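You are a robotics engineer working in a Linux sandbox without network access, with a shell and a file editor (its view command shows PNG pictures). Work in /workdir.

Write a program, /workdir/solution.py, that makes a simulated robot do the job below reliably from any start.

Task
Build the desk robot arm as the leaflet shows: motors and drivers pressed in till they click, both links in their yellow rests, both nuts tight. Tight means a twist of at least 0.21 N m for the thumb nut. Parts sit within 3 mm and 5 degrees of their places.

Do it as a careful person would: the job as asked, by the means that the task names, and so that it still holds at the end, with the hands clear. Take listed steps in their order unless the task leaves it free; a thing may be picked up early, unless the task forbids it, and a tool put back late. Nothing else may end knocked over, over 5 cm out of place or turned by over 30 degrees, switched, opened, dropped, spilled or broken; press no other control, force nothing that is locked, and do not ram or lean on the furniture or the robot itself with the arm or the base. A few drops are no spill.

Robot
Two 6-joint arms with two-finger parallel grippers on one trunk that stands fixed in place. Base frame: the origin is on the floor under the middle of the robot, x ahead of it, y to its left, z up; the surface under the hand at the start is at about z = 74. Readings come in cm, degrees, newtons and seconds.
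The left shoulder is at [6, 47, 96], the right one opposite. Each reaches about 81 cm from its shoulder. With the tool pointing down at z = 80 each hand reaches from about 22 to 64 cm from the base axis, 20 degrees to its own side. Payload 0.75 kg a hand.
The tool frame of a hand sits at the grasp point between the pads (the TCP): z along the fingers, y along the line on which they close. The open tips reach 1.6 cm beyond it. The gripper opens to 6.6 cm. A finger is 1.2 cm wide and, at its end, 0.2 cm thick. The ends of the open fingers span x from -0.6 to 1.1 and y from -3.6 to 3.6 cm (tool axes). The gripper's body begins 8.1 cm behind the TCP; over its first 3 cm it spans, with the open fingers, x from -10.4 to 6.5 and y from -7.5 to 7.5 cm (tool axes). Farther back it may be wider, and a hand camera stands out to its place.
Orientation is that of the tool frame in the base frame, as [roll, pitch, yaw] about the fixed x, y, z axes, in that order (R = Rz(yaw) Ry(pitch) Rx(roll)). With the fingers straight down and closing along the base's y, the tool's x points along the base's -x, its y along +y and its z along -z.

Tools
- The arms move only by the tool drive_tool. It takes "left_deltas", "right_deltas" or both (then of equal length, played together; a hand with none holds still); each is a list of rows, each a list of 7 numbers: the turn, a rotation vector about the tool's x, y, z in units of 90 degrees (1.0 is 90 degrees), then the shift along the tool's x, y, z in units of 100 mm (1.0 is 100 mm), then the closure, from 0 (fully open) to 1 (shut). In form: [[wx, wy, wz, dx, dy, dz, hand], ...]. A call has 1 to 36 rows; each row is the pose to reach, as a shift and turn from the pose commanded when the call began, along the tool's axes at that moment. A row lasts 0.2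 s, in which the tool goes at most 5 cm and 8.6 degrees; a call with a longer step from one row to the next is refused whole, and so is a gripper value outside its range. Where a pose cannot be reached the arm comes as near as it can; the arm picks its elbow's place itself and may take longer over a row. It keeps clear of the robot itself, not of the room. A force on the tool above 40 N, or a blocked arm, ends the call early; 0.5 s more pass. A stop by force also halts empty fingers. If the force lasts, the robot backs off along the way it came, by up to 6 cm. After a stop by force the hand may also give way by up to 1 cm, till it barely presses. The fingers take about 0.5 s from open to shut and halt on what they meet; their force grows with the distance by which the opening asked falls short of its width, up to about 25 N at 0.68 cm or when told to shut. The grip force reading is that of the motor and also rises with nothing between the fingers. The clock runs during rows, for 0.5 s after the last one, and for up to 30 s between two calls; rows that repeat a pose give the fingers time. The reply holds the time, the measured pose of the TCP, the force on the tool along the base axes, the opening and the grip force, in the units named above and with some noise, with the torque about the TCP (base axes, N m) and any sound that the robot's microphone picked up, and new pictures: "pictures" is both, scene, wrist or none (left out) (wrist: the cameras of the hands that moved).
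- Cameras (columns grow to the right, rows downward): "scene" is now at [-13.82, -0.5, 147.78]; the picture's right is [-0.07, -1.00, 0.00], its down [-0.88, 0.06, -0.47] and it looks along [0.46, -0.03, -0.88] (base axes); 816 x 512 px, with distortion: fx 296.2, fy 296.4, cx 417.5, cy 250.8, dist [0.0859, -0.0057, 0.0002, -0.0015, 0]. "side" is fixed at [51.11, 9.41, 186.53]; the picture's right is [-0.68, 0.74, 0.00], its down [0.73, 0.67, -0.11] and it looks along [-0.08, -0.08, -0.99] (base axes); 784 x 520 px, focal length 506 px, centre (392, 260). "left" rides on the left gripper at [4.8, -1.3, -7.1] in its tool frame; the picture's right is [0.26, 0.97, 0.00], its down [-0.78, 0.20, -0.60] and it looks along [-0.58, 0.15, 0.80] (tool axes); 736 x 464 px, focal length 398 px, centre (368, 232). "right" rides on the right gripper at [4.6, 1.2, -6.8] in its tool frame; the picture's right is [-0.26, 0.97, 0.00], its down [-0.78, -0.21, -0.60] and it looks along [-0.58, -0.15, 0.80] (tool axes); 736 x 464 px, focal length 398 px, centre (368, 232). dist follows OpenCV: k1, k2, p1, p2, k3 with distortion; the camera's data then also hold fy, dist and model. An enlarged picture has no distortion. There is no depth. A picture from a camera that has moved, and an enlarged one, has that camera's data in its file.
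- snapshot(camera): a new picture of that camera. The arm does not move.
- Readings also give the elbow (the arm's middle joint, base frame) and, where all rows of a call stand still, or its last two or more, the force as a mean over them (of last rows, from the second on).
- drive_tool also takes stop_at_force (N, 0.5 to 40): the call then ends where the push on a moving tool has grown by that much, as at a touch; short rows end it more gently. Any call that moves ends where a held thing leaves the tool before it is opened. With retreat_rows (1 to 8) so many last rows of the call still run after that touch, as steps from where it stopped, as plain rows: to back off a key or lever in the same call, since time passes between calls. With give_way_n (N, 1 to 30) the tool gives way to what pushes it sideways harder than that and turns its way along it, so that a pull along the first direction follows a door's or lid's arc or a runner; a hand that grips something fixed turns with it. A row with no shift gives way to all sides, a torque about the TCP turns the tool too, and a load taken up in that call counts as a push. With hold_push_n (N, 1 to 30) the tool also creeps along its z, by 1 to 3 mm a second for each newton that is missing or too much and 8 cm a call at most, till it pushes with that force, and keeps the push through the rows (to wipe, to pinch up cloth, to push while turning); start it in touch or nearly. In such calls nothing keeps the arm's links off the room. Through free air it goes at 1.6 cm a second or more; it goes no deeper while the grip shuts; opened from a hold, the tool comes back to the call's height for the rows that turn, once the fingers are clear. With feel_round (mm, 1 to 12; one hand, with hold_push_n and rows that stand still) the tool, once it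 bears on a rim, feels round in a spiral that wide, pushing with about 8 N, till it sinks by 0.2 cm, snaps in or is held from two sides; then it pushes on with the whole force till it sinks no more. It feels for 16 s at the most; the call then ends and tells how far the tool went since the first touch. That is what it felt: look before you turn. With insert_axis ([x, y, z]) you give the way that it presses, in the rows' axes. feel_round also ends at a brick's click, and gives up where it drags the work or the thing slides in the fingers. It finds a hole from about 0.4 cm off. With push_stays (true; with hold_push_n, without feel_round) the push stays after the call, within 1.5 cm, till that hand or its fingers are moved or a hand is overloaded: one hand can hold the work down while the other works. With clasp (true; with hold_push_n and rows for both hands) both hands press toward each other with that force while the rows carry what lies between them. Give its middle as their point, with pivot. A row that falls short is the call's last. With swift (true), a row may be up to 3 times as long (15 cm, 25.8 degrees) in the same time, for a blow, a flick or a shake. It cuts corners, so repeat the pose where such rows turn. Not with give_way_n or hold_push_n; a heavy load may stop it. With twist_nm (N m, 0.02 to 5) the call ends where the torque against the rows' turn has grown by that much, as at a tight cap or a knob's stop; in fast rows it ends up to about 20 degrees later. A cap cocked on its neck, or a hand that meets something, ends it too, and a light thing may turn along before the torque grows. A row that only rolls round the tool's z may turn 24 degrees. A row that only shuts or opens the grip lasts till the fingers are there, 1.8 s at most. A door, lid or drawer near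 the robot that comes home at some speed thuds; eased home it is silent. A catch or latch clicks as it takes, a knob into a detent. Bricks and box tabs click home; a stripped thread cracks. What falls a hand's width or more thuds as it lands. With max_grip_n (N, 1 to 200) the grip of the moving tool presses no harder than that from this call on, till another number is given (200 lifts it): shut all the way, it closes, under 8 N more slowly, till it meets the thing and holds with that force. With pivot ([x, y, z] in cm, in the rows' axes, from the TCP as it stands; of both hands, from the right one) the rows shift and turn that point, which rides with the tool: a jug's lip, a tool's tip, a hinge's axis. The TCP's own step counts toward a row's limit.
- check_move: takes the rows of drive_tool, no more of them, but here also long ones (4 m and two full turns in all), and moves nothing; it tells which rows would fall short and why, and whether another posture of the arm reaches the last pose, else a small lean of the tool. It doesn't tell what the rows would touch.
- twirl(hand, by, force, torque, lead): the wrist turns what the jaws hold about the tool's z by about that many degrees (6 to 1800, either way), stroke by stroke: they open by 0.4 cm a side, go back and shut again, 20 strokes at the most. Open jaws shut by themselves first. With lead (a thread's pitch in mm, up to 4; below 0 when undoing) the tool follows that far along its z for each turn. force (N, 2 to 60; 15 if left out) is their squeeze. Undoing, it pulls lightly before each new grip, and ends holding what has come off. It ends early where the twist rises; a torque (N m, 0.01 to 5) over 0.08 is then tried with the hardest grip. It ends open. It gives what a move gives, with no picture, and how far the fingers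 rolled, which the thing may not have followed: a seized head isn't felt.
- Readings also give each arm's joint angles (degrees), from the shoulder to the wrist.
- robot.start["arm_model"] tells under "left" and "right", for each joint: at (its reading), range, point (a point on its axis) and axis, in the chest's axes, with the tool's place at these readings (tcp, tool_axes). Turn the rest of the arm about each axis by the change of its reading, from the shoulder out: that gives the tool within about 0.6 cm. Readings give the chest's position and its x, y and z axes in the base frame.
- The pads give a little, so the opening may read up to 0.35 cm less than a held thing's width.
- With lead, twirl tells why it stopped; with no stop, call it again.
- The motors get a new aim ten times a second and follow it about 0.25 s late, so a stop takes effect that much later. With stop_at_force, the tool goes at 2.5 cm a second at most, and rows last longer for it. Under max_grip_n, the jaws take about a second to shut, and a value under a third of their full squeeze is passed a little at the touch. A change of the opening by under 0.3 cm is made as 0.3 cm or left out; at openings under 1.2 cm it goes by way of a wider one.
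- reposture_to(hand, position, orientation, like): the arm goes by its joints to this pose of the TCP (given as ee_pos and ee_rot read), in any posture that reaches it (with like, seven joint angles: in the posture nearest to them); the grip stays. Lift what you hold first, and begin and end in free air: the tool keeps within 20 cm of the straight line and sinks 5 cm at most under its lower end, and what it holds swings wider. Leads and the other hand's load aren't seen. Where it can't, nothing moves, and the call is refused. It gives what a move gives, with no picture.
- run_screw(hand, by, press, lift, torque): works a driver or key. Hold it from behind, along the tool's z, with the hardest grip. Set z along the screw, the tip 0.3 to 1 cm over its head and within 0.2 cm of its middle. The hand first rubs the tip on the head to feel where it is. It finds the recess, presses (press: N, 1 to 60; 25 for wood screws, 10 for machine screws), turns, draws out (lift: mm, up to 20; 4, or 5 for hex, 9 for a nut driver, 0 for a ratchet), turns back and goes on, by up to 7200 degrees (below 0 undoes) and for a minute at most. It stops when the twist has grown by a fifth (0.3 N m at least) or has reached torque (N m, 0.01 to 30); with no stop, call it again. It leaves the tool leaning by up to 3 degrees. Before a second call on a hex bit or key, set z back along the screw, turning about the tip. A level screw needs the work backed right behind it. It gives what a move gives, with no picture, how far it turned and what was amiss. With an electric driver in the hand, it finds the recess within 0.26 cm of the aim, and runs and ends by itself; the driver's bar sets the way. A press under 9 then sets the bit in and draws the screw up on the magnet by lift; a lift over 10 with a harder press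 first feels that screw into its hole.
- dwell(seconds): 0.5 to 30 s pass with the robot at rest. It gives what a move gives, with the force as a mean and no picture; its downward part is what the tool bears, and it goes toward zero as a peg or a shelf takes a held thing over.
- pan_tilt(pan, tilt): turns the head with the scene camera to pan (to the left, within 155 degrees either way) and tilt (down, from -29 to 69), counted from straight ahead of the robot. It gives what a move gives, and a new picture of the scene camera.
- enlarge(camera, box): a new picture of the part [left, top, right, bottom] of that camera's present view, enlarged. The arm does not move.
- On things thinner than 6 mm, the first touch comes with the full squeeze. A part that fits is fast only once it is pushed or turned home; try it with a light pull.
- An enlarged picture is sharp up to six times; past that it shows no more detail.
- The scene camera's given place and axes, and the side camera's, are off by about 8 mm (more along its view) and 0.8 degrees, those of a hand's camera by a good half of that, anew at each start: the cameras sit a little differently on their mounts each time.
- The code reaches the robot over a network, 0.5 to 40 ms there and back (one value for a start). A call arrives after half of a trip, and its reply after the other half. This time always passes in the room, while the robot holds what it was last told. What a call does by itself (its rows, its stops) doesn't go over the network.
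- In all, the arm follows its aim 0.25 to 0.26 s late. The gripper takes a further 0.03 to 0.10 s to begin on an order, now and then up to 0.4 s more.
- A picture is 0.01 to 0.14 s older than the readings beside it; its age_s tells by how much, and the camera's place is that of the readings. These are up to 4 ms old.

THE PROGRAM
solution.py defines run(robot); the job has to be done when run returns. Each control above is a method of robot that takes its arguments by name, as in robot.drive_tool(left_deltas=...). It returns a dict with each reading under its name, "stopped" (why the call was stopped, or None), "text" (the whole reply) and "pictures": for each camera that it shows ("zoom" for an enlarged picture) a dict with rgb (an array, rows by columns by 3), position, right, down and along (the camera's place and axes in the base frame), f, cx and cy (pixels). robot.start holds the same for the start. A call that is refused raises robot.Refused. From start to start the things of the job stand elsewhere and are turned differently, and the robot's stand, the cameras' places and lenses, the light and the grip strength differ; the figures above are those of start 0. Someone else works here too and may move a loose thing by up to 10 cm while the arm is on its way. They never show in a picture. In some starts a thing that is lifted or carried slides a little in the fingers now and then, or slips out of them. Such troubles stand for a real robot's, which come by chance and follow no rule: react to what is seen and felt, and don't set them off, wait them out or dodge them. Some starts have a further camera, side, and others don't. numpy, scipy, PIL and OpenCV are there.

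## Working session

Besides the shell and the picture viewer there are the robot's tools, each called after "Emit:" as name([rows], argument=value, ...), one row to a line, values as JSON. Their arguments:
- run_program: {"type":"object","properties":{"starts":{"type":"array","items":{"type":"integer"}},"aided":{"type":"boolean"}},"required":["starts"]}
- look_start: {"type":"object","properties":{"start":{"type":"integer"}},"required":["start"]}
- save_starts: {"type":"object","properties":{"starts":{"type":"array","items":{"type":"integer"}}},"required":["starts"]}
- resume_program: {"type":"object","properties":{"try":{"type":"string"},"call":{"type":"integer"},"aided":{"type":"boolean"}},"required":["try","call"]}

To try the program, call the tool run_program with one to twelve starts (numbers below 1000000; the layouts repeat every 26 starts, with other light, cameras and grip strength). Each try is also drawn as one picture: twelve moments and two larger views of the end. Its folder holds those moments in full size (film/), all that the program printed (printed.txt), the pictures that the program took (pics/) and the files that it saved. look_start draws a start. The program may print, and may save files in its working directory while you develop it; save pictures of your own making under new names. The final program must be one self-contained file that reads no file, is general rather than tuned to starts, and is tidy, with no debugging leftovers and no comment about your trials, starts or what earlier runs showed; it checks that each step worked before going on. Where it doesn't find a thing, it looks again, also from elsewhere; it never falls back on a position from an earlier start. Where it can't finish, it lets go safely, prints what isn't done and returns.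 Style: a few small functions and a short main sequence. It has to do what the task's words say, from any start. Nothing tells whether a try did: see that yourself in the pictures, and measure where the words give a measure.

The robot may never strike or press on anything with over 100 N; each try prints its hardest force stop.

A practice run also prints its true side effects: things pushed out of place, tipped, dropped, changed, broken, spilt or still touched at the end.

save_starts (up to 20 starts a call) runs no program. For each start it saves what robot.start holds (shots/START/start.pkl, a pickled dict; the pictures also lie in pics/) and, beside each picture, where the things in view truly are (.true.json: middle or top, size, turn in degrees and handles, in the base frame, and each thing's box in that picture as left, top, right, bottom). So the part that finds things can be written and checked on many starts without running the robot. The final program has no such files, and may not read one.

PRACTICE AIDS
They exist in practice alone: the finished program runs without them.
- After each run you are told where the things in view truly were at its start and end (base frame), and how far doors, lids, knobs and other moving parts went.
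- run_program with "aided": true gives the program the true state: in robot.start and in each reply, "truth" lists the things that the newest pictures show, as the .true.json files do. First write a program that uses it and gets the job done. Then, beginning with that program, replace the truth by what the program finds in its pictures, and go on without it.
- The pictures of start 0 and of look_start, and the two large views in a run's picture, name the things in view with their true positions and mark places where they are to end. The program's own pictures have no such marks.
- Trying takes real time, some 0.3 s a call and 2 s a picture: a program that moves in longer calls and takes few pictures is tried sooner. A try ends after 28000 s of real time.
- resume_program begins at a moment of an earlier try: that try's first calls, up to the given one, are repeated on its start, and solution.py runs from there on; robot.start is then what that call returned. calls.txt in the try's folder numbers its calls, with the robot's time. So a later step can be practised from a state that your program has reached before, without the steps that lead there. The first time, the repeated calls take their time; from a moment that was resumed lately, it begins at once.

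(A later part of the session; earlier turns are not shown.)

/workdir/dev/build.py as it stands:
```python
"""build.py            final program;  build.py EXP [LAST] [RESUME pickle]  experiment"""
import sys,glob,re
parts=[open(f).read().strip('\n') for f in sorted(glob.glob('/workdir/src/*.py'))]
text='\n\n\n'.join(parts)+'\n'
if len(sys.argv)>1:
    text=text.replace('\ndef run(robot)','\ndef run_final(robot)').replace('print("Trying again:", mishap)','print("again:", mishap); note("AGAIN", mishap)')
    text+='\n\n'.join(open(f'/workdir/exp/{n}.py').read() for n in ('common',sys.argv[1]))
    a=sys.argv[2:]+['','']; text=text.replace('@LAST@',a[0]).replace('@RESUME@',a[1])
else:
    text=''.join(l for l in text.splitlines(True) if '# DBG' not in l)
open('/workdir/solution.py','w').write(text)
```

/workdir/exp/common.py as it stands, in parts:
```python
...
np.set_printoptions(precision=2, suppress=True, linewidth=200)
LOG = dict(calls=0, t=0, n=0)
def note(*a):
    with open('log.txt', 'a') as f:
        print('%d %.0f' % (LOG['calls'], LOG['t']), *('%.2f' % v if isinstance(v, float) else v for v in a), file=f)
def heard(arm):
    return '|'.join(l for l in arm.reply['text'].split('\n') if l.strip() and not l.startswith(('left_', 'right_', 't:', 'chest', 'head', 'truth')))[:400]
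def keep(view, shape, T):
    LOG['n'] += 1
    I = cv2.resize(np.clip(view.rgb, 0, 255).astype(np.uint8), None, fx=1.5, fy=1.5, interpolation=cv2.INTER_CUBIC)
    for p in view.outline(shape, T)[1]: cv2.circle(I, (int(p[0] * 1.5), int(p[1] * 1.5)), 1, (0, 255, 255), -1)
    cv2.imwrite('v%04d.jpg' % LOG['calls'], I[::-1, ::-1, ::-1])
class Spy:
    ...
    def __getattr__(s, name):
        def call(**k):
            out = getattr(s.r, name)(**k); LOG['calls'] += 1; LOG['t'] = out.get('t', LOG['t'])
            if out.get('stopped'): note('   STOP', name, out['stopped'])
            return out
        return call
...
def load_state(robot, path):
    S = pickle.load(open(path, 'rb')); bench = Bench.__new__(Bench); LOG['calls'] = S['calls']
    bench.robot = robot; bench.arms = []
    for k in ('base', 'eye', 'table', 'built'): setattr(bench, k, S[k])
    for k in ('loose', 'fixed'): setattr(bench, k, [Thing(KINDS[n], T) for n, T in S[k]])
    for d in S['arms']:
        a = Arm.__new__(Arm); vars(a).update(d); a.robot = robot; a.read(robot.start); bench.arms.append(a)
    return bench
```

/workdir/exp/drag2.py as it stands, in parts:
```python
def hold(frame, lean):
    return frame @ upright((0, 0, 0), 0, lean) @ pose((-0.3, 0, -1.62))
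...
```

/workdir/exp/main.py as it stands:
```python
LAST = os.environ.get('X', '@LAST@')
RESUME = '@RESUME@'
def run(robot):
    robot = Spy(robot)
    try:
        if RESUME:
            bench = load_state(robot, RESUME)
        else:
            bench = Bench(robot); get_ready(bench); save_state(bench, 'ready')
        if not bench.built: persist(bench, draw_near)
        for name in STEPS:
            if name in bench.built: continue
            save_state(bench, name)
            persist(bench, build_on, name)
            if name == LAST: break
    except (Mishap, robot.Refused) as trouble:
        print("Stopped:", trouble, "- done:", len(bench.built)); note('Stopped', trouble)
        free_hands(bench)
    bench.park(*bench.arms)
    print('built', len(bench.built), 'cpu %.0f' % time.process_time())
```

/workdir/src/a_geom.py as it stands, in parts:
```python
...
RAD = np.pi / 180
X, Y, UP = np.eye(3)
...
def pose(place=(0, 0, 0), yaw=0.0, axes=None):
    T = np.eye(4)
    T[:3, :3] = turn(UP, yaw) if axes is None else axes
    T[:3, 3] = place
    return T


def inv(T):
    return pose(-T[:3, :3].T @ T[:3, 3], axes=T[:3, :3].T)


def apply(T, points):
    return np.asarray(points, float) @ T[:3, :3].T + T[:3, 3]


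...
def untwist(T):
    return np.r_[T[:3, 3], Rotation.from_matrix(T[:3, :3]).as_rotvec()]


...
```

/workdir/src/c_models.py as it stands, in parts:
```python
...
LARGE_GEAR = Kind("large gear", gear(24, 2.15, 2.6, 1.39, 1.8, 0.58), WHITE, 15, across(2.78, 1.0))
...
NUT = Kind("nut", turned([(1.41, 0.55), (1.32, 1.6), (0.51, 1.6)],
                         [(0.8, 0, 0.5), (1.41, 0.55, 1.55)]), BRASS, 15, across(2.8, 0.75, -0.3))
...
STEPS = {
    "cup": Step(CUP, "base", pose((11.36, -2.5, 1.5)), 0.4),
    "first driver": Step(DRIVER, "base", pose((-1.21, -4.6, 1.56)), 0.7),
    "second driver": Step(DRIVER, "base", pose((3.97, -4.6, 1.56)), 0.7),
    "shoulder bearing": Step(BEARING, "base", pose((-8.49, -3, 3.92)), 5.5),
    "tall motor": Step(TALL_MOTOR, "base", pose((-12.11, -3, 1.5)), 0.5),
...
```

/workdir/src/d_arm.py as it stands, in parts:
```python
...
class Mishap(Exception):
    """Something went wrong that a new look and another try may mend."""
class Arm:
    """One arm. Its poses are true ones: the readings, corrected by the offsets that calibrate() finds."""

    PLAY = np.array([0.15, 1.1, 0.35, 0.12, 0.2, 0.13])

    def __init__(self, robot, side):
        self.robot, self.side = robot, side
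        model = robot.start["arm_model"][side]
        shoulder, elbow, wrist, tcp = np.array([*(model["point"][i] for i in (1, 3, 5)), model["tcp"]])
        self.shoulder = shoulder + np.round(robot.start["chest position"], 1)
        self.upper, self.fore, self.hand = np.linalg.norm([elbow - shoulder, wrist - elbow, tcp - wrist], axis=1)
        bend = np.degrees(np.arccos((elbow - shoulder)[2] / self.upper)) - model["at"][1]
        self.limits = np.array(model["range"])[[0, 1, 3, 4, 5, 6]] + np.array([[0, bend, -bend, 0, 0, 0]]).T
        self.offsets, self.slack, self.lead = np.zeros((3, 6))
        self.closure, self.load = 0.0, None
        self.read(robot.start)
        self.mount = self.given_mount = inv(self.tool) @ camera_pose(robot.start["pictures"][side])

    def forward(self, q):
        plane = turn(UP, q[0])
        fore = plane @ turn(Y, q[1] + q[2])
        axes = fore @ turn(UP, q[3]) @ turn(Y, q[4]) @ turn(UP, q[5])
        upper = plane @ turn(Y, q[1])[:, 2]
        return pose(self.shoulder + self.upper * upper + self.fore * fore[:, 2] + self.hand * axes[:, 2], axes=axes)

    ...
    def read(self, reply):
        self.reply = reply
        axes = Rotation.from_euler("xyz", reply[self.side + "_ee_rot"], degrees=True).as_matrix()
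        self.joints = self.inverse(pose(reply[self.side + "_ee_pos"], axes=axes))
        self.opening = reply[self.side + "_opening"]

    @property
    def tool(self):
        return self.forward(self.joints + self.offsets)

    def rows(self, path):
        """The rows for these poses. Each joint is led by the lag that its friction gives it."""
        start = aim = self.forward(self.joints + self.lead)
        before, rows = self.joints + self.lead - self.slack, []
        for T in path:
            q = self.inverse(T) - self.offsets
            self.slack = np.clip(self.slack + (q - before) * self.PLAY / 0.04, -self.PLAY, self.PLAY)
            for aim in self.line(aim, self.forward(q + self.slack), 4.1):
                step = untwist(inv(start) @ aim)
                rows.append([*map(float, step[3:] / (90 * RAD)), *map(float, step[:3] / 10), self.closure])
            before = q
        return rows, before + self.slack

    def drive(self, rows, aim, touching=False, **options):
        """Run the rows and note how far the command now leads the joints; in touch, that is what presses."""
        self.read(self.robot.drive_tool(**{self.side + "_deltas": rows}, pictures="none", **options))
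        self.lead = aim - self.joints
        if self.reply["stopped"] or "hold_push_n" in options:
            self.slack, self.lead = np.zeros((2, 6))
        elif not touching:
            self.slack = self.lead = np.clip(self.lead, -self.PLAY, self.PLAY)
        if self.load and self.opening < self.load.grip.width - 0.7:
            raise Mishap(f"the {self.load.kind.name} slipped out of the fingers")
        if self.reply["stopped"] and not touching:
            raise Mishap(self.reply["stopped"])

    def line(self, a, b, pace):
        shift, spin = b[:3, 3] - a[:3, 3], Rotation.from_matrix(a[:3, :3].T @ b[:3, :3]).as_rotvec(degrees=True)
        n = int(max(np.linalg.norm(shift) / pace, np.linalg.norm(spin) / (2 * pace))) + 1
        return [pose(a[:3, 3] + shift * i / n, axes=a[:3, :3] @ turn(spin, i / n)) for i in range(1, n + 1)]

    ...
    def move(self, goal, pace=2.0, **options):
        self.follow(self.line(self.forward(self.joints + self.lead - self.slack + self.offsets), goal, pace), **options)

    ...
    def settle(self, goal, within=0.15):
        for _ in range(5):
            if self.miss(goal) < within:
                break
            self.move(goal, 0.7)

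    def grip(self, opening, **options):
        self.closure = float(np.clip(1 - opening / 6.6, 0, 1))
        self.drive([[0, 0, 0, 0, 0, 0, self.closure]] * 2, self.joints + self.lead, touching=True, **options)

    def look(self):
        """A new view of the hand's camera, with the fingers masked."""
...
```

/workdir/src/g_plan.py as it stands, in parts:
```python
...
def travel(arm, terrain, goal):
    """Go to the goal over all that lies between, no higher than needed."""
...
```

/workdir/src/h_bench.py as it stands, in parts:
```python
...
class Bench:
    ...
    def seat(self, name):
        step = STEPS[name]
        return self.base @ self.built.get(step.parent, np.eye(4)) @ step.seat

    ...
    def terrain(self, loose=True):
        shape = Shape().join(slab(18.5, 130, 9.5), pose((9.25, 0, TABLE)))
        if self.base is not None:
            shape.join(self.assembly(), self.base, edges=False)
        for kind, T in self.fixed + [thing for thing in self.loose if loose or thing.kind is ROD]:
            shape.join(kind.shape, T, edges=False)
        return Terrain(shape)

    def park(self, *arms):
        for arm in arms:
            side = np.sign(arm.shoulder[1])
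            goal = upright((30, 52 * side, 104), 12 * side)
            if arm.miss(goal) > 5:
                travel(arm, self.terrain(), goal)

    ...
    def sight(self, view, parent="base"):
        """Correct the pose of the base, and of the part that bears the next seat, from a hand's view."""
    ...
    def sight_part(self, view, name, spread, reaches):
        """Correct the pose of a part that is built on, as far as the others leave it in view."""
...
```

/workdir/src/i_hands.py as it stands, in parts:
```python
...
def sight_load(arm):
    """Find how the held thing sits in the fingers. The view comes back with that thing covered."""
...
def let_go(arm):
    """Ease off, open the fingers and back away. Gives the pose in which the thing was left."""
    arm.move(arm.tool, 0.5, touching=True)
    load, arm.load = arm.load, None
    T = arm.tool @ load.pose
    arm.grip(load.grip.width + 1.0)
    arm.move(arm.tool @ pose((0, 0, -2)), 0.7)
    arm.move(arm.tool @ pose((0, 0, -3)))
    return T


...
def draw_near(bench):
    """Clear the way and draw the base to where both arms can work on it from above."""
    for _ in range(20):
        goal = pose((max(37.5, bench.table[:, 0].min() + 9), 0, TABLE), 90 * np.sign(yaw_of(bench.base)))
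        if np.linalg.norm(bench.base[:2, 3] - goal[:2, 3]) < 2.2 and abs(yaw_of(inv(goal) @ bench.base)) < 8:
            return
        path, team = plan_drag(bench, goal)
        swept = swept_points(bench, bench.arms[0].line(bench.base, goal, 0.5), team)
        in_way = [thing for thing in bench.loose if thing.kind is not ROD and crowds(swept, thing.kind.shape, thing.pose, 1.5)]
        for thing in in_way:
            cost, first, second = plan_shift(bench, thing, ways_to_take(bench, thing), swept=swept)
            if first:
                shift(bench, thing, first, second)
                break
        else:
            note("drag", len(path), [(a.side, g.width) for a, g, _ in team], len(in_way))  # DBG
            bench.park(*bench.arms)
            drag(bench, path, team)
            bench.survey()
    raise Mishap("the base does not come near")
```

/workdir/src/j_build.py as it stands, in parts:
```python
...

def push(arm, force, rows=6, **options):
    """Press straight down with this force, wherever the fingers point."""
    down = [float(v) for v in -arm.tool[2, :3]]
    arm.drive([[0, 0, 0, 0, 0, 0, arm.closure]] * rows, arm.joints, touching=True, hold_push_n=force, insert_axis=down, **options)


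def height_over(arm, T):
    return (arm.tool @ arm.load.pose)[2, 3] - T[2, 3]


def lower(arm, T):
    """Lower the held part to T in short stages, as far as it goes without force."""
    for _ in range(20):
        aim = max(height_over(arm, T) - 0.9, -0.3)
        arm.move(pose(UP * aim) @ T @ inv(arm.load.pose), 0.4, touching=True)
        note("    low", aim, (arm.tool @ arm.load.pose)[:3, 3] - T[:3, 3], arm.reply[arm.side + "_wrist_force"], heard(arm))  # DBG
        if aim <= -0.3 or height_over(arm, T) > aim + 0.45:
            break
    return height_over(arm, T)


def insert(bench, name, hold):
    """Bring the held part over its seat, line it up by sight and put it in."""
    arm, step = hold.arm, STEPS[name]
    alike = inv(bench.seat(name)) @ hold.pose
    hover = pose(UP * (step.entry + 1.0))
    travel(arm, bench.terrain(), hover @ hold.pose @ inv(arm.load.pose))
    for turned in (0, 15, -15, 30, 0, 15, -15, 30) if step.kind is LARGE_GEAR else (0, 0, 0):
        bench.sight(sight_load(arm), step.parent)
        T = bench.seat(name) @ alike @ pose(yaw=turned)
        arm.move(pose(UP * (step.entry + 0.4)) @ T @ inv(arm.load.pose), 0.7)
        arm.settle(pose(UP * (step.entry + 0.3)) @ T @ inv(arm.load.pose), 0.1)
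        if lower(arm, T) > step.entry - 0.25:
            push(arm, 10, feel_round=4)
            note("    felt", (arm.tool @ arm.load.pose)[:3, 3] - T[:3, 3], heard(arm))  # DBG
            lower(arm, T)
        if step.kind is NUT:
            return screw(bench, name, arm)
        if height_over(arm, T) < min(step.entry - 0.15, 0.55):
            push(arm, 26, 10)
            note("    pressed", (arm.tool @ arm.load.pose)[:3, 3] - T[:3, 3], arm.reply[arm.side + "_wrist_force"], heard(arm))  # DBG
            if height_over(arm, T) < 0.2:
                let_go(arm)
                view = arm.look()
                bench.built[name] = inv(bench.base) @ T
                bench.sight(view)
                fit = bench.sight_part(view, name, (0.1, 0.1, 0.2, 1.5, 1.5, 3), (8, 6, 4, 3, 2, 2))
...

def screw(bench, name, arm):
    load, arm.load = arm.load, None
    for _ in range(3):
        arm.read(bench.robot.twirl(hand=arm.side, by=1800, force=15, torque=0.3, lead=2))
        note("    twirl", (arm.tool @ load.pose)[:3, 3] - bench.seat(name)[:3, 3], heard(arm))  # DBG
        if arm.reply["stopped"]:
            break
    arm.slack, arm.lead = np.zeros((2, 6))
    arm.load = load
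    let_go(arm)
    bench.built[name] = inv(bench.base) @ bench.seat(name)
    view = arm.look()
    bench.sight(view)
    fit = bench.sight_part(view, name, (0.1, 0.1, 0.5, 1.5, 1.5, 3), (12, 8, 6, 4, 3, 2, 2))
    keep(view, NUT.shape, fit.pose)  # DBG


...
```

```bash
cd /workdir
python3 - <<'E'
s=open('/workdir/src/d_arm.py').read()
s=s.replace('''    PLAY = np.array([0.15, 1.1, 0.35, 0.12, 0.2, 0.13])
''','''    PLAY = np.array([0.15, 1.1, 0.35, 0.12, 0.2, 0.13])  # degrees by which friction holds each joint back
    STIFFNESS = np.array([165, 175, 420, 65, 105, 17])  # N m per radian
''')
s=s.replace("self.closure, self.load = 0.0, None","self.closure, self.load, self.clicked = 0.0, None, False")
s=s.replace('''        self.opening = reply[self.side + "_opening"]
''','''        self.opening = reply[self.side + "_opening"]
        self.clicked |= any(line.startswith("heard") and ("snap" in line or "click" in line) for line in reply["text"].splitlines())
''')
s=s.replace('''            for aim in self.line(aim, self.forward(q + self.slack), 4.1):
                step = untwist(inv(start) @ aim)
                rows.append([*map(float, step[3:] / (90 * RAD)), *map(float, step[:3] / 10), self.closure])
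            before = q
        return rows, before + self.slack
''','''            aims += self.line(aims[-1], self.forward(q + self.slack), 4.1)
            before = q
        return [self.row(aim) for aim in aims[1:]], before + self.slack

    def row(self, aim):
        step = untwist(inv(self.forward(self.joints + self.lead)) @ aim)
        return [*map(float, step[3:] / (90 * RAD)), *map(float, step[:3] / 10), self.closure]
''')
s=s.replace('''        start = aim = self.forward(self.joints + self.lead)
        before, rows = self.joints + self.lead - self.slack, []
''','''        aims, before = [self.forward(self.joints + self.lead)], self.joints + self.lead - self.slack
''')
s=s.replace('''        self.read(self.robot.drive_tool(**{self.side + "_deltas": rows}, pictures="none", **options))
''','''        was = self.joints, self.lead, self.slack  # DBG
        self.read(self.robot.drive_tool(**{self.side + "_deltas": rows}, pictures="none", **options))
        DRIVES.append((LOG["calls"], self.side, len(rows), touching, *was, aim, self.joints, self.reply[self.side + "_wrist_force"], bool(self.load)))  # DBG
''')
s=s.replace('''    def grip(self, opening''','''    def press(self, force):
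        """Lead each joint just so far that the fingertips bear straight down with this force."""
        heights = np.array([apply(self.forward(self.joints + self.offsets + step), (0, 0, 1.6))[2] for step in np.eye(7, 6) * 0.01])
        aim = self.joints - force * (heights[:6] - heights[6]) / (RAD ** 2 * self.STIFFNESS)
        rows = [self.row(T) for T in self.line(self.forward(self.joints + self.lead), self.forward(aim), 0.8)]
        self.slack = np.zeros(6)
        self.drive(rows + rows[-1:], aim, touching=True)

    def grip(self, opening''')
open('/workdir/src/d_arm.py','w').write(s)

s=open('/workdir/src/i_hands.py').read()
s=s.replace('''    arm.move(arm.tool, 0.5, touching=True)
    load, arm.load''','''    arm.press(0)
    load, arm.load''')
s=s.replace("        arm.move(arm.tool, 0.5, touching=True)\n","        arm.press(0)\n")
open('/workdir/src/i_hands.py','w').write(s)

s=open('/workdir/src/j_build.py').read()
i=s.index('def push'); j=s.index('def screw')
s=s[:i]+'''def height_over(arm, T):
    return (arm.tool @ arm.load.pose)[2, 3] - T[2, 3]


def lower(arm, T, depth, stage):
    """Lower the held part in stages till it is depth above T, or something holds it up. Whether it got there."""
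    aim = height_over(arm, T)
    for _ in range(20):
        if height_over(arm, T) < depth or height_over(arm, T) > aim + 0.5:
            break
        aim = max(aim - stage, min(aim - 0.2, depth - 0.1))
        arm.move(pose(UP * aim) @ T @ inv(arm.load.pose), 0.4, touching=True)
        note("    low", aim, (arm.tool @ arm.load.pose)[:3, 3] - T[:3, 3], arm.reply[arm.side + "_wrist_force"], heard(arm))  # DBG
    return height_over(arm, T) < depth


def feel_round(arm):
    arm.press(0)
    down = [float(v) for v in -arm.tool[2, :3]]
    arm.drive([[0, 0, 0, 0, 0, 0, arm.closure]] * 3, arm.joints, touching=True, hold_push_n=8, insert_axis=down, feel_round=4)


def enter(arm, T, entry):
    """Set the held part onto its seat's entry and slide it down. Whether it has gone in."""
    arm.move(pose(UP * (entry + 0.45)) @ T @ inv(arm.load.pose), 0.5)
    if not lower(arm, T, entry - 0.25, 0.2):
        feel_round(arm)
        note("    felt", (arm.tool @ arm.load.pose)[:3, 3] - T[:3, 3], heard(arm))  # DBG
        if height_over(arm, T) > entry - 0.2:
            return False
    lower(arm, T, 0.1, 0.7)
    return True


def press_home(arm, T, clicks):
    for force in (14, 22, 29, 35) if clicks else (12, 20):
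        if clicks and arm.clicked:
            break
        arm.press(force)
        note("    pressed", force, (arm.tool @ arm.load.pose)[:3, 3] - T[:3, 3], arm.reply[arm.side + "_wrist_force"], heard(arm))  # DBG
    arm.press(0)
    note("    eased", (arm.tool @ arm.load.pose)[:3, 3] - T[:3, 3], arm.reply[arm.side + "_wrist_force"], heard(arm))  # DBG
    return arm.clicked if clicks else height_over(arm, T) < 0.22


def insert(bench, name, hold):
    """Bring the held part over its seat, line it up by sight and put it in."""
    arm, step = hold.arm, STEPS[name]
    alike = inv(bench.seat(name)) @ hold.pose
    hover = pose(UP * (step.entry + 1.0))
    travel(arm, bench.terrain(), hover @ hold.pose @ inv(arm.load.pose))
    for turned in (0, 15, -15, 30) * 2 if step.kind is LARGE_GEAR else (0,) * 5:
        bench.sight(sight_load(arm), step.parent)
        T, arm.clicked = bench.seat(name) @ alike @ pose(yaw=turned), False
        arm.move(pose(UP * (step.entry + 0.75)) @ T @ inv(arm.load.pose), 0.7)
        if step.kind is NUT:
            lower(arm, T, 0, 0.25)
            return screw(bench, name, arm)
        if enter(arm, T, step.entry) and height_over(arm, T) < 0.55:
            if press_home(arm, T, step.kind.name.endswith(("motor", "driver"))):
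                let_go(arm)
                view = arm.look()
                bench.built[name] = inv(bench.base) @ T
                bench.sight(view)
                fit = bench.sight_part(view, name, (0.1, 0.1, 0.2, 1.5, 1.5, 3), (8, 6, 4, 3, 2, 2))
                keep(view, step.kind.shape, fit.pose)  # DBG
                return
        arm.press(0)
        arm.move(hover @ T @ inv(arm.load.pose), 0.7)
    raise Mishap(f"the {name} does not go in")


'''+s[j:]
s=s.replace("    load, arm.load = arm.load, None\n    for _ in range(3):","    arm.press(0)\n    load, arm.load = arm.load, None\n    for _ in range(3):")
open('/workdir/src/j_build.py','w').write(s)

s=open('/workdir/exp/common.py').read()
s=s.replace("LOG = dict","DRIVES = []\nLOG = dict")
s=s.replace("not l.startswith(('left_', 'right_', 't:', 'chest', 'head', 'truth'))","not l.startswith(('left_', 'right_', 't:', 'chest', 'head ', 'truth', 'stops so', 'stopped in')) and 'joints allow' not in l")
s=s.replace("            if out.get('stopped'): note('   STOP', name, out['stopped'])\n","            if out.get('stopped'): note('   STOP', name, out['stopped'].split(';')[0][:200])\n            for l in out.get('text', '').split('\\n'):\n                if l.startswith('heard') or 'out of reach' in l: note('   !!', l[:200])\n")
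s=s.replace("vars(a).update(d);","a.clicked = False; vars(a).update(d);")
open('/workdir/exp/common.py','w').write(s)
s=open('/workdir/exp/main.py').read()
s=s.replace("    bench.park(*bench.arms)\n","    pickle.dump(DRIVES, open('drives.pkl', 'wb'))\n    bench.park(*bench.arms)\n").replace("os.environ.get('X', '@LAST@')","'@LAST@'")
s=s.replace("for _ in","for _ in")
open('/workdir/exp/main.py','w').write(s)
s=open('/workdir/src/j_build.py').read()
s=s.replace("    for _ in range(5):\n        try:","    for _ in range(2):\n        try:")
open('/workdir/src/j_build.py','w').write(s)
E
python3 dev/build.py main && python3 -c "import solution"; sed -n 55,90p src/d_arm.py
```

```text
        self.opening = reply[self.side + "_opening"]
        self.clicked |= any(line.startswith("heard") and ("snap" in line or "click" in line) for line in reply["text"].splitlines())

    @property
    def tool(self):
        return self.forward(self.joints + self.offsets)

    def rows(self, path):
        """The rows for these poses. Each joint is led by the lag that its friction gives it."""
        aims, before = [self.forward(self.joints + self.lead)], self.joints + self.lead - self.slack
        for T in path:
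            q = self.inverse(T) - self.offsets
            self.slack = np.clip(self.slack + (q - before) * self.PLAY / 0.04, -self.PLAY, self.PLAY)
            aims += self.line(aims[-1], self.forward(q + self.slack), 4.1)
            before = q
        return [self.row(aim) for aim in aims[1:]], before + self.slack

    def row(self, aim):
        step = untwist(inv(self.forward(self.joints + self.lead)) @ aim)
        return [*map(float, step[3:] / (90 * RAD)), *map(float, step[:3] / 10), self.closure]

    def drive(self, rows, aim, touching=False, **options):
        """Run the rows and note how far the command now leads the joints; in touch, that is what presses."""
        was = self.joints, self.lead, self.slack  # DBG
        self.read(self.robot.drive_tool(**{self.side + "_deltas": rows}, pictures="none", **options))
        DRIVES.append((LOG["calls"], self.side, len(rows), touching, *was, aim, self.joints, self.reply[self.side + "_wrist_force"], bool(self.load)))  # DBG
        self.lead = aim - self.joints
        if self.reply["stopped"] or "hold_push_n" in options:
            self.slack, self.lead = np.zeros((2, 6))
        elif not touching:
            self.slack = self.lead = np.clip(self.lead, -self.PLAY, self.PLAY)
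        if self.load and self.opening < self.load.grip.width - 0.7:
            raise Mishap(f"the {self.load.kind.name} slipped out of the fingers")
        if self.reply["stopped"] and not touching:
            raise Mishap(self.reply["stopped"])
```

Emit:
run_program(starts=[0,1,7,10])

```text
start 0: the program ran to its end; ended at 594 s after 457 calls; force stops 0; side effects: none; picture: runs/021_start0/film.png
truly, at the start (base frame, cm): arm base middle [50.3, 0.5, 78.7], turned -94.0 degrees; upper arm link middle [67.9, 28.3, 78.0], turned 121.0 degrees; forearm link middle [33.8, -33.0, 75.0], turned -104.0 degrees; ball bearing middle [53.4, 43.4, 74.4], turned -86.0 degrees; large gear middle [33.7, 29.6, 74.9], turned 90.0 degrees; small gear middle [36.8, 8.9, 74.8], turned -77.0 degrees; ball bearing middle [56.8, -22.5, 74.4], turned 69.0 degrees; large gear middle [44.3, -27.6, 74.9], turned -169.0 degrees; small gear middle [32.1, -5.5, 74.8], turned -11.0 degrees; suction cup middle [32.8, 14.7, 75.2], turned 9.0 degrees; guide bush middle [38.6, -14.8, 75.2], turned -81.0 degrees; lift rod middle [59.9, -34.0, 80.2], turned -90.0 degrees; tall motor middle [53.2, 19.0, 77.1], turned 177.0 degrees; short motor middle [51.3, -23.8, 76.4], turned 125.0 degrees; thumb nut middle [66.4, 39.4, 74.8], turned 83.0 degrees; motor driver middle [29.7, 1.6, 75.2], turned -31.0 degrees
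truly, at the end (base frame, cm): arm base middle [39.0, 0.0, 78.7], turned -90.0 degrees; upper arm link middle [67.9, 28.3, 78.0], turned 121.0 degrees; forearm link middle [33.8, -33.0, 75.0], turned -104.0 degrees; ball bearing middle [36.0, 8.5, 78.4], turned -133.0 degrees; large gear middle [33.7, 29.6, 74.9], turned 90.0 degrees; small gear middle [39.7, 23.9, 74.8], turned -60.0 degrees; ball bearing middle [56.8, -22.5, 74.4], turned 69.0 degrees; large gear middle [44.3, -27.6, 74.9], turned -169.0 degrees; small gear middle [39.7, -42.1, 74.8], turned -61.0 degrees; suction cup middle [36.5, -11.5, 76.8], turned 6.0 degrees; guide bush middle [42.5, -36.0, 75.2], turned -114.0 degrees; lift rod middle [59.9, -34.0, 80.2], turned -90.0 degrees; tall motor middle [36.0, 12.1, 78.6], turned 90.0 degrees; short motor middle [51.3, -23.8, 76.4], turned 125.0 degrees; thumb nut middle [66.4, 39.4, 74.8], turned 83.0 degrees; motor driver middle [34.4, 1.2, 76.8], turned -89.0 degrees
again: no way to fetch the upper link
again: no way to fetch the upper link
Stopped: too many tries - done: 5
built 5 cpu 39

start 1: the program ran to its end; ended at 1025 s after 799 calls; force stops 0; side effects: none; picture: runs/021_start1/film.png
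truly, at the start (base frame, cm): arm base middle [57.1, 1.3, 78.7], turned 102.0 degrees; upper arm link middle [66.1, 32.6, 78.0], turned 18.0 degrees; forearm link middle [46.0, -42.9, 75.0], turned 95.0 degrees; ball bearing middle [32.0, 11.4, 74.4], turned -22.0 degrees; large gear middle [36.6, 23.0, 74.9], turned 56.0 degrees; small gear middle [51.2, 22.0, 74.8], turned 180.0 degrees; ball bearing middle [75.3, -43.8, 74.4], turned 66.0 degrees; large gear middle [64.3, -35.4, 74.9], turned 14.0 degrees; small gear middle [34.8, 0.2, 74.8], turned 84.0 degrees; suction cup middle [43.5, -5.9, 75.2], turned -152.0 degrees; guide bush middle [45.4, -25.0, 75.2], turned 40.0 degrees; lift rod middle [56.0, -37.9, 80.2], turned -74.0 degrees; tall motor middle [67.0, 41.5, 77.1], turned 89.0 degrees; short motor middle [55.5, -25.9, 76.4], turned 89.0 degrees; thumb nut middle [40.3, 13.4, 74.8], turned 89.0 degrees; motor driver middle [50.4, 28.8, 75.2], turned 126.0 degrees
truly, at the end (base frame, cm): arm base middle [37.6, -0.2, 78.7], turned 89.0 degrees; upper arm link middle [37.5, -3.5, 82.9], turned 119.0 degrees; forearm link middle [46.0, -42.9, 75.0], turned 95.0 degrees; ball bearing middle [40.5, -8.7, 78.4], turned 19.0 degrees; large gear middle [36.8, 22.7, 74.9], turned 56.0 degrees; small gear middle [42.7, -39.0, 75.4], turned -25.0 degrees; ball bearing middle [75.3, -43.8, 74.4], turned 66.0 degrees; large gear middle [64.3, -35.4, 74.9], turned 14.0 degrees; small gear middle [42.3, 29.9, 74.8], turned 119.0 degrees; suction cup middle [40.2, 11.2, 76.6], turned -159.0 degrees; guide bush middle [45.4, -25.0, 75.2], turned 40.0 degrees; lift rod middle [56.0, -37.9, 80.2], turned -74.0 degrees; tall motor middle [40.4, -12.4, 78.6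], turned -1.0 degrees; short motor middle [55.5, -25.9, 76.4], turned 89.0 degrees; thumb nut middle [44.7, 23.8, 74.8], turned 112.0 degrees; motor driver middle [42.2, -1.5, 76.8], turned -91.0 degrees
again: the base is not where it was
again: the base is not where it was
Stopped: too many tries - done: 7
built 7 cpu 46

start 7: the program ran to its end; ended at 960 s after 820 calls; force stops 0; side effects: none; picture: runs/021_start7/film.png
truly, at the start (base frame, cm): arm base middle [49.1, 3.7, 78.7], turned -91.0 degrees; upper arm link middle [62.5, 37.0, 78.0], turned 24.0 degrees; forearm link middle [55.6, -26.0, 75.0], turned -53.0 degrees; ball bearing middle [49.9, 25.6, 74.4], turned 61.0 degrees; large gear middle [37.8, 40.7, 74.9], turned -17.0 degrees; small gear middle [32.7, -2.4, 74.8], turned -78.0 degrees; ball bearing middle [46.1, -27.7, 74.4], turned -4.0 degrees; large gear middle [40.3, -39.9, 74.9], turned -22.0 degrees; small gear middle [32.4, -18.8, 74.8], turned -102.0 degrees; suction cup middle [34.9, 21.1, 75.2], turned 150.0 degrees; guide bush middle [27.6, -5.9, 75.2], turned 65.0 degrees; lift rod middle [63.6, -39.8, 80.2], turned -62.0 degrees; tall motor middle [35.6, 11.7, 77.1], turned 150.0 degrees; short motor middle [34.9, -32.9, 76.4], turned -88.0 degrees; thumb nut middle [44.3, 48.4, 74.8], turned -138.0 degrees; motor driver middle [30.2, 14.2, 75.2], turned 88.0 degrees
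truly, at the end (base frame, cm): arm base middle [37.8, 0.5, 78.7], turned -90.0 degrees; upper arm link middle [37.8, 3.8, 82.9], turned -60.0 degrees; forearm link middle [55.6, -26.0, 75.0], turned -53.0 degrees; ball bearing middle [34.8, 8.9, 78.4], turned 34.0 degrees; large gear middle [38.5, 41.1, 74.9], turned -18.0 degrees; small gear middle [34.7, 12.6, 81.2], turned -121.0 degrees; ball bearing middle [46.1, -27.7, 74.4], turned -4.0 degrees; large gear middle [40.3, -39.9, 74.9], turned -22.0 degrees; small gear middle [32.4, -18.8, 74.8], turned -102.0 degrees; suction cup middle [35.5, -11.0, 76.6], turned -157.0 degrees; guide bush middle [38.9, -26.8, 75.2], turned 32.0 degrees; lift rod middle [63.6, -39.8, 80.2], turned -62.0 degrees; tall motor middle [34.7, 12.6, 78.6], turned 91.0 degrees; short motor middle [34.9, -32.9, 76.4], turned -88.0 degrees; thumb nut middle [44.3, 48.4, 74.8], turned -138.0 degrees; motor driver middle [33.2, 1.6, 76.8], turned 91.0 degrees
again: the shoulder large gear does not go in
again: the shoulder large gear does not go in
Stopped: too many tries - done: 7
built 7 cpu 44

start 10: the program ran to its end; ended at 994 s after 813 calls; force stops 0; side effects: none; picture: runs/021_start10/film.png
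truly, at the start (base frame, cm): arm base middle [43.5, -2.0, 78.7], turned -90.0 degrees; upper arm link middle [44.5, 27.5, 78.0], turned 7.0 degrees; forearm link middle [43.6, -25.1, 75.0], turned -149.0 degrees; ball bearing middle [55.3, -5.2, 74.4], turned -37.0 degrees; large gear middle [29.3, 38.3, 74.9], turned -104.0 degrees; small gear middle [23.3, -8.3, 74.8], turned -94.0 degrees; ball bearing middle [56.7, -12.3, 74.4], turned 104.0 degrees; large gear middle [30.6, -37.3, 74.9], turned 116.0 degrees; small gear middle [59.7, -39.3, 74.8], turned 130.0 degrees; suction cup middle [30.7, 29.1, 75.2], turned -78.0 degrees; guide bush middle [30.8, -5.4, 75.2], turned 51.0 degrees; lift rod middle [41.1, -40.6, 80.2], turned -124.0 degrees; tall motor middle [57.6, 22.0, 77.1], turned -104.0 degrees; short motor middle [41.2, -52.0, 76.4], turned -131.0 degrees; thumb nut middle [46.1, 37.0, 74.8], turned -13.0 degrees; motor driver middle [27.8, 2.8, 75.2], turned -120.0 degrees
truly, at the end (base frame, cm): arm base middle [38.1, 0.0, 78.7], turned -89.0 degrees; upper arm link middle [38.1, 3.3, 82.9], turned -59.0 degrees; forearm link middle [43.6, -25.1, 75.0], turned -149.0 degrees; ball bearing middle [55.3, -5.2, 74.4], turned -37.0 degrees; large gear middle [28.5, 38.6, 74.9], turned -119.0 degrees; small gear middle [34.9, 12.1, 81.2], turned 5.0 degrees; ball bearing middle [35.0, 8.4, 78.4], turned 132.0 degrees; large gear middle [30.6, -37.3, 74.9], turned 116.0 degrees; small gear middle [59.7, -39.3, 74.8], turned 130.0 degrees; suction cup middle [35.9, -11.4, 76.6], turned -35.0 degrees; guide bush middle [32.7, -20.8, 75.2], turned 44.0 degrees; lift rod middle [41.1, -40.6, 80.2], turned -124.0 degrees; tall motor middle [34.9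, 12.1, 78.6], turned -89.0 degrees; short motor middle [41.2, -52.0, 76.4], turned -131.0 degrees; thumb nut middle [46.1, 37.0, 74.8], turned -13.0 degrees; motor driver middle [33.5, 1.1, 76.8], turned -89.0 degrees
again: the shoulder large gear does not go in
again: the shoulder large gear does not go in
Stopped: too many tries - done: 7
built 7 cpu 40
```

```bash
cd /workdir; sed -n '/===== cup/,/AGAIN the sh/p' runs/021_start10/log.txt | grep -v "seen" | cut -c1-150 | head -150
```

```text
142 187 ===== cup cpu 23.24
142 187 shift to [51.  0.]
142 187 take cup left 22 [30.93 28.9 ]
160 209   load 0.88 64 [ 0.06 -0.01 -0.02 -0.64 -0.36  0.  ]
165 215 take cup right 22 [50.84 -0.06]
187 242   load 0.88 66 [ 0.05  0.03  0.    0.56 -0.14 -0.  ]
187 242   base 0.75 141 [0.01 0.06 0.09]
190 245     low 0.54 [0.09 0.05 0.55] [0.2, 0.2, 2.4] 
191 246     low 0.34 [0.07 0.05 0.3 ] [-0.9, -0.3, 2.6] 
192 246     low 0.14 [0.08 0.08 0.04] [1.0, 0.5, 2.3] 
193 247     pressed 12 [ 0.09  0.02 -0.12] [-1.6, 0.3, 10.5] 
194 248     pressed 20 [ 0.12  0.01 -0.13] [-0.8, -1.2, 20.3] 
195 250     eased [ 0.14  0.08 -0.1 ] [0.5, 0.4, 0.2] 
201 255   base 0.80 251 [-0.01  0.05 -0.06]
201 255   part cup 0.86 77 [-0.01  0.01  0.03  0.08 -0.48  0.  ]
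202 256 ===== first driver cpu 25.49
202 256 take driver right 0 [ 32.8  -29.85]
218 274   load 0.80 55 [ 0.11  0.03  0.    0.21  1.47 -0.15]
218 274   base 0.91 185 [ 0.05 -0.2  -0.08]
221 276     low 0.57 [ 0.02 -0.08  0.7 ] [0.7, -1.9, 2.4] 
222 277     low 0.37 [ 0.06 -0.03  0.66] [-0.6, 0.2, 9.5] 
223 278     low 0.17 [0.08 0.   0.32] [2.8, 6.3, 4.1] 
224 279     low 0.00 [0.07 0.01 0.21] [2.5, 3.1, 4.9] 
225 279     low -0.20 [0.08 0.01 0.19] [2.6, 1.8, 5.7] 
226 280     low -0.40 [0.08 0.02 0.18] [1.3, 1.0, 8.9] 
227 281    !! heard: snap
227 281     pressed 14 [0.13 0.04 0.05] [2.2, 5.4, 14.8] heard: snap
228 283     eased [0.11 0.05 0.05] [2.4, 4.0, -1.5] 
234 288   base 0.81 366 [-0.02 -0.03 -0.01]
234 288   part first driver 0.69 91 [-0.07  0.   -0.01  0.03 -0.26 -0.12]
235 289 ===== second driver cpu 25.94
235 289 take driver left 8 [39.01 18.35]
255 319   load 0.96 57 [-0.02 -0.   -0.02 -0.12  0.95 -0.75]
255 319   base 0.75 233 [0.03 0.09 0.02]
258 321     low 1.14 [ 0.09 -0.16  1.17] [6.5, -11.8, -3.1] 
259 322     low 0.94 [ 0.07 -0.06  0.93] [-3.7, 7.5, 2.4] 
260 322     low 0.74 [ 0.1  -0.07  0.9 ] [-2.1, 1.9, 2.3] 
261 323     low 0.54 [ 0.12 -0.08  0.7 ] [-1.0, 1.7, 2.0] 
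262 324     low 0.34 [ 0.12 -0.08  0.65] [-2.5, 3.5, 6.3] 
263 325     low 0.14 [ 0.1  -0.12  0.62] [-4.0, 8.0, 7.9] 
264 325     low -0.06 [ 0.11 -0.13  0.61] [-4.0, 9.0, 9.8] 
266 335    STOP drive_tool stopped in row 3 (left hand): it sank and bears again, or is held from two sides
266 335    !! heard: snap
266 335     felt [ 0.02 -0.13  0.04] the left tool went since the first touch: [-0.14, 0.16, -0.64]|heard: snap
267 336     eased [ 0.02 -0.13  0.04] [2.3, -6.3, 4.3] 
273 341   base 0.77 392 [-0.02 -0.05  0.01]
273 341   part second driver 0.86 84 [ 0.08 -0.02 -0.01 -0.44 -0.05 -0.79]
274 342 ===== shoulder bearing cpu 26.43
274 342 take bearing right 16 [ 56.73 -12.35]
295 370   load 0.91 117 [ 0.05  0.02  0.03  0.1   0.35 -0.  ]
295 370   base 0.89 118 [-0.05 -0.07  0.04]
298 372     low 5.31 [-0.03  0.01  5.38] [2.9, 4.7, 3.3] 
299 373     low 5.11 [0.01 0.08 5.38] [1.8, 3.5, 2.1] 
300 373     low 4.91 [-0.    0.08  5.18] [3.0, 3.5, 1.4] 
301 374     low 4.48 [-0.02  0.06  4.78] [1.6, 3.2, 2.4] 
302 375     low 3.78 [0.01 0.11 4.17] [1.9, 3.5, 1.6] 
303 376     low 3.08 [0.12 0.09 3.96] [-0.9, -2.9, 6.8] 
307 380   load 0.93 117 [ 0.    0.   -0.    0.06  0.37 -0.  ]
307 380   base 0.92 120 [-0.01 -0.02 -0.02]
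310 382     low 6.25 [0.1  0.04 6.35] [6.4, 11.5, -2.3] 
311 383     low 6.05 [0.1  0.08 6.33] [0.0, -1.8, 0.6] 
312 384     low 5.85 [0.11 0.1  6.24] [2.6, 4.0, 1.8] 
313 384     low 5.65 [0.13 0.13 6.19] [2.0, 3.8, 2.4] 
315 397    STOP drive_tool stopped in row 3 (right hand): it sank and bears again, or is held from two sides
315 397     felt [0.19 0.11 3.22] the right tool went since the first touch: [-0.21, -0.59, -2.32]
316 399     low 2.52 [0.17 0.07 3.15] [-6.6, -15.0, 6.8] 
320 403   load 0.50 117 [ 0.12 -0.02 -0.05  0.06  1.61 -0.  ]
320 403   base 0.93 123 [-0.01  0.    0.  ]
323 405     low 5.84 [ 0.08 -0.03  5.78] [7.5, 14.3, -2.2] 
324 406     low 5.64 [0.05 0.02 5.77] [1.3, 3.9, 1.5] 
325 406     low 5.44 [0.09 0.06 5.76] [0.4, 2.6, 2.6] 
326 407     low 5.24 [ 0.04 -0.    5.45] [1.3, 4.3, 2.6] 
327 408     low 5.04 [0.06 0.02 5.4 ] [0.9, 2.7, 2.5] 
328 409     low 4.84 [0.08 0.05 5.36] [0.3, 1.0, 2.6] 
330 415    STOP drive_tool stopped in row 3 (right hand): it sank and bears again, or is held from two sides
330 415     felt [0.26 0.15 2.85] the right tool went since the first touch: [-0.02, -0.09, -0.9]
331 416     low 2.15 [0.25 0.14 2.82] [-5.7, -13.1, 6.5] 
335 420   load 0.88 117 [-0.15  0.01  0.18 -0.19  7.62  0.  ]
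335 420   base 0.93 127 [ 0.01  0.03 -0.01]
338 424     low 5.81 [ 0.03 -0.03  5.98] [-3.7, -6.1, -0.7] 
339 425     low 5.61 [ 0.05 -0.01  5.91] [-0.7, -2.1, 2.4] 
340 425     low 5.41 [0.1  0.09 5.89] [-0.1, 1.9, 1.9] 
341 426     low 5.21 [0.09 0.06 5.73] [1.5, 2.6, 2.7] 
343 438    STOP drive_tool stopped in row 3 (right hand): it sank and bears again, or is held from two sides
343 438     felt [0.15 0.08 0.06] the right tool went since the first touch: [-0.19, -0.47, -5.42]
344 440     pressed 12 [ 0.18  0.02 -0.04] [1.0, 0.4, 12.8] 
345 441     pressed 20 [ 0.19  0.01 -0.05] [-1.4, -0.7, 20.3] 
346 443     eased [ 0.15  0.01 -0.05] [2.0, 2.6, 0.3] 
352 448   base 0.81 288 [-0.01  0.02 -0.01]
352 448   part shoulder bearing 0.77 124 [-0.07  0.    0.1  -0.04 -0.36  0.  ]
353 449 ===== tall motor cpu 27.41
353 449 take tall motor left 0 [57.71 21.81]
377 480   load 0.84 103 [ 0.07  0.02 -0.05 -0.06 -0.2  -0.18]
377 480   base 0.87 322 [0.02 0.11 0.04]
380 483     low 0.69 [-0.01 -0.01  0.61] [-4.8, 6.1, -0.1] 
381 484     low 0.49 [ 0.11 -0.1   0.46] [-2.2, 1.5, 0.5] 
382 484     low 0.29 [ 0.18 -0.17  0.36] [1.1, -1.6, 1.6] 
383 485     low 0.09 [ 0.15 -0.21  0.31] [1.6, -0.4, 6.3] 
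384 486     low -0.11 [ 0.15 -0.21  0.3 ] [-2.3, 0.8, 9.8] 
385 487     low -0.31 [ 0.15 -0.2   0.3 ] [-2.5, 2.1, 14.4] 
387 505    !! heard: snap
387 505     felt [ 0.1  -0.22 -0.19] the left tool went since the first touch: [0.01, -0.07, -0.49]|heard: snap
388 506     eased [ 0.09 -0.2  -0.2 ] [-0.6, 1.1, 11.7] 
394 512   base 0.78 720 [-0.01 -0.01 -0.05]
394 512   part tall motor 0.76 135 [ 0.07  0.   -0.04  0.02 -0.69 -0.08]
395 513 ===== upper link cpu 27.98
395 513 take upper link left 0 [38.76 26.56]
412 534   load 0.70 226 [ 0.04  0.01  0.01 -0.01  0.07  0.03]
412 534   base 0.85 411 [0.06 0.03 0.05]
415 536     low 4.55 [-0.02 -0.13  4.78] [-2.7, 2.3, 0.5] 
416 537     low 4.35 [-0.03 -0.11  4.59] [1.6, -1.0, 0.1] 
417 537     low 4.15 [-0.07 -0.1   4.44] [0.9, -2.5, 0.8] 
418 538     low 3.95 [-0.05 -0.1   4.19] [1.3, -1.7, 0.9] 
419 539     low 3.49 [-0.02 -0.12  3.78] [0.8, -1.7, 0.7] 
420 540     low 2.79 [-0.01 -0.13  3.12] [1.5, -1.3, 1.9] 
421 541     low 2.09 [ 0.02 -0.09  2.37] [1.8, -2.2, 0.7] 
422 542     low 1.39 [ 0.03 -0.07  1.65] [0.9, -0.5, 1.4] 
423 543     low 0.69 [ 0.07 -0.07  1.5 ] [0.2, 1.6, 12.9] 
427 547   load 0.48 225 [-0.01 -0.01  0.12 -0.09  1.55  0.04]
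427 547   base 0.83 411 [-0.03 -0.01 -0.03]
430 549     low 5.06 [0.06 0.03 5.08] [1.9, -2.1, 0.2] 
431 550     low 4.86 [ 0.04 -0.04  5.06] [0.4, -1.1, 0.7] 
432 551     low 4.66 [ 0.04 -0.08  4.9 ] [1.7, -1.3, 1.4] 
433 552     low 4.46 [ 0.03 -0.1   4.72] [0.7, -0.7, 0.9] 
434 552     low 4.26 [ 0.03 -0.15  4.48] [0.9, -0.9, 1.3] 
435 553     low 4.06 [ 0.01 -0.15  4.31] [0.9, -1.5, 0.9] 
436 554     low 3.61 [-0.02 -0.12  3.78] [-0.4, 0.0, -0.3] 
437 555     low 2.91 [-0.01 -0.13  3.14] [1.9, -2.2, 1.4] 
438 556     low 2.21 [ 0.07 -0.13  2.46] [1.0, -0.9, 0.8] 
439 557     low 1.51 [ 0.04 -0.09  1.7 ] [1.6, -1.2, 1.2] 
440 558     low 0.81 [ 0.02 -0.09  1.05] [1.5, -0.2, 1.3] 
441 558     low 0.11 [ 0.04 -0.08  0.53] [-1.8, 3.4, 5.3] 
442 559     low -0.09 [ 0.04 -0.11  0.44] [-1.8, 3.4, 5.0] 
443 560     pressed 12 [ 0.02 -0.03  0.19] [0.6, -2.0, 3.3] 
444 562     pressed 20 [ 0.03 -0.03  0.14] [-3.5, 6.3, 16.0] 
445 563     eased [ 0.02 -0.04  0.14] [1.2, -1.4, -2.9] 
451 568   base 0.83 699 [ 0.02  0.01 -0.02]
451 568   part upper link 0.75 325 [ 0.01 -0.01 -0.   -0.18 -0.14  0.  ]
452 570 ===== shoulder small gear cpu 28.69
452 570 take small gear left 8 [23.55 -8.31]
472 594   load 0.74 61 [ 0.06  0.01 -0.01  0.04 -1.   -0.26]
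472 594   base 0.75 753 [-0.01 -0.    0.01]
472 594   part tall motor 0.71 96 [-0.02 -0.01 -0.01 -0.08 -0.06  0.03]
475 597     low 1.64 [ 0.07 -0.2   1.59] [3.7, -4.7, -0.8] 
476 597     low 1.44 [ 0.03 -0.16  1.37] [-0.7, 0.5, 3.6] 
477 598     low 1.24 [ 0.04 -0.17  1.36] [-0.8, 1.8, 9.6] 
478 599     low 1.04 [ 0.07 -0.2   1.37] [-2.5, 2.3, 11.1] 
479 600     low 0.84 [ 0.16 -0.33  1.37] [-2.3, 1.2, 11.2] 
481 616    STOP drive_tool stopped in row 3 (left hand): it sank and bears again, or is held from two sides
481 616     felt [ 1.46 -1.46  0.1 ] the left tool went since the first touch: [0.81, -0.58, -1.23]
```

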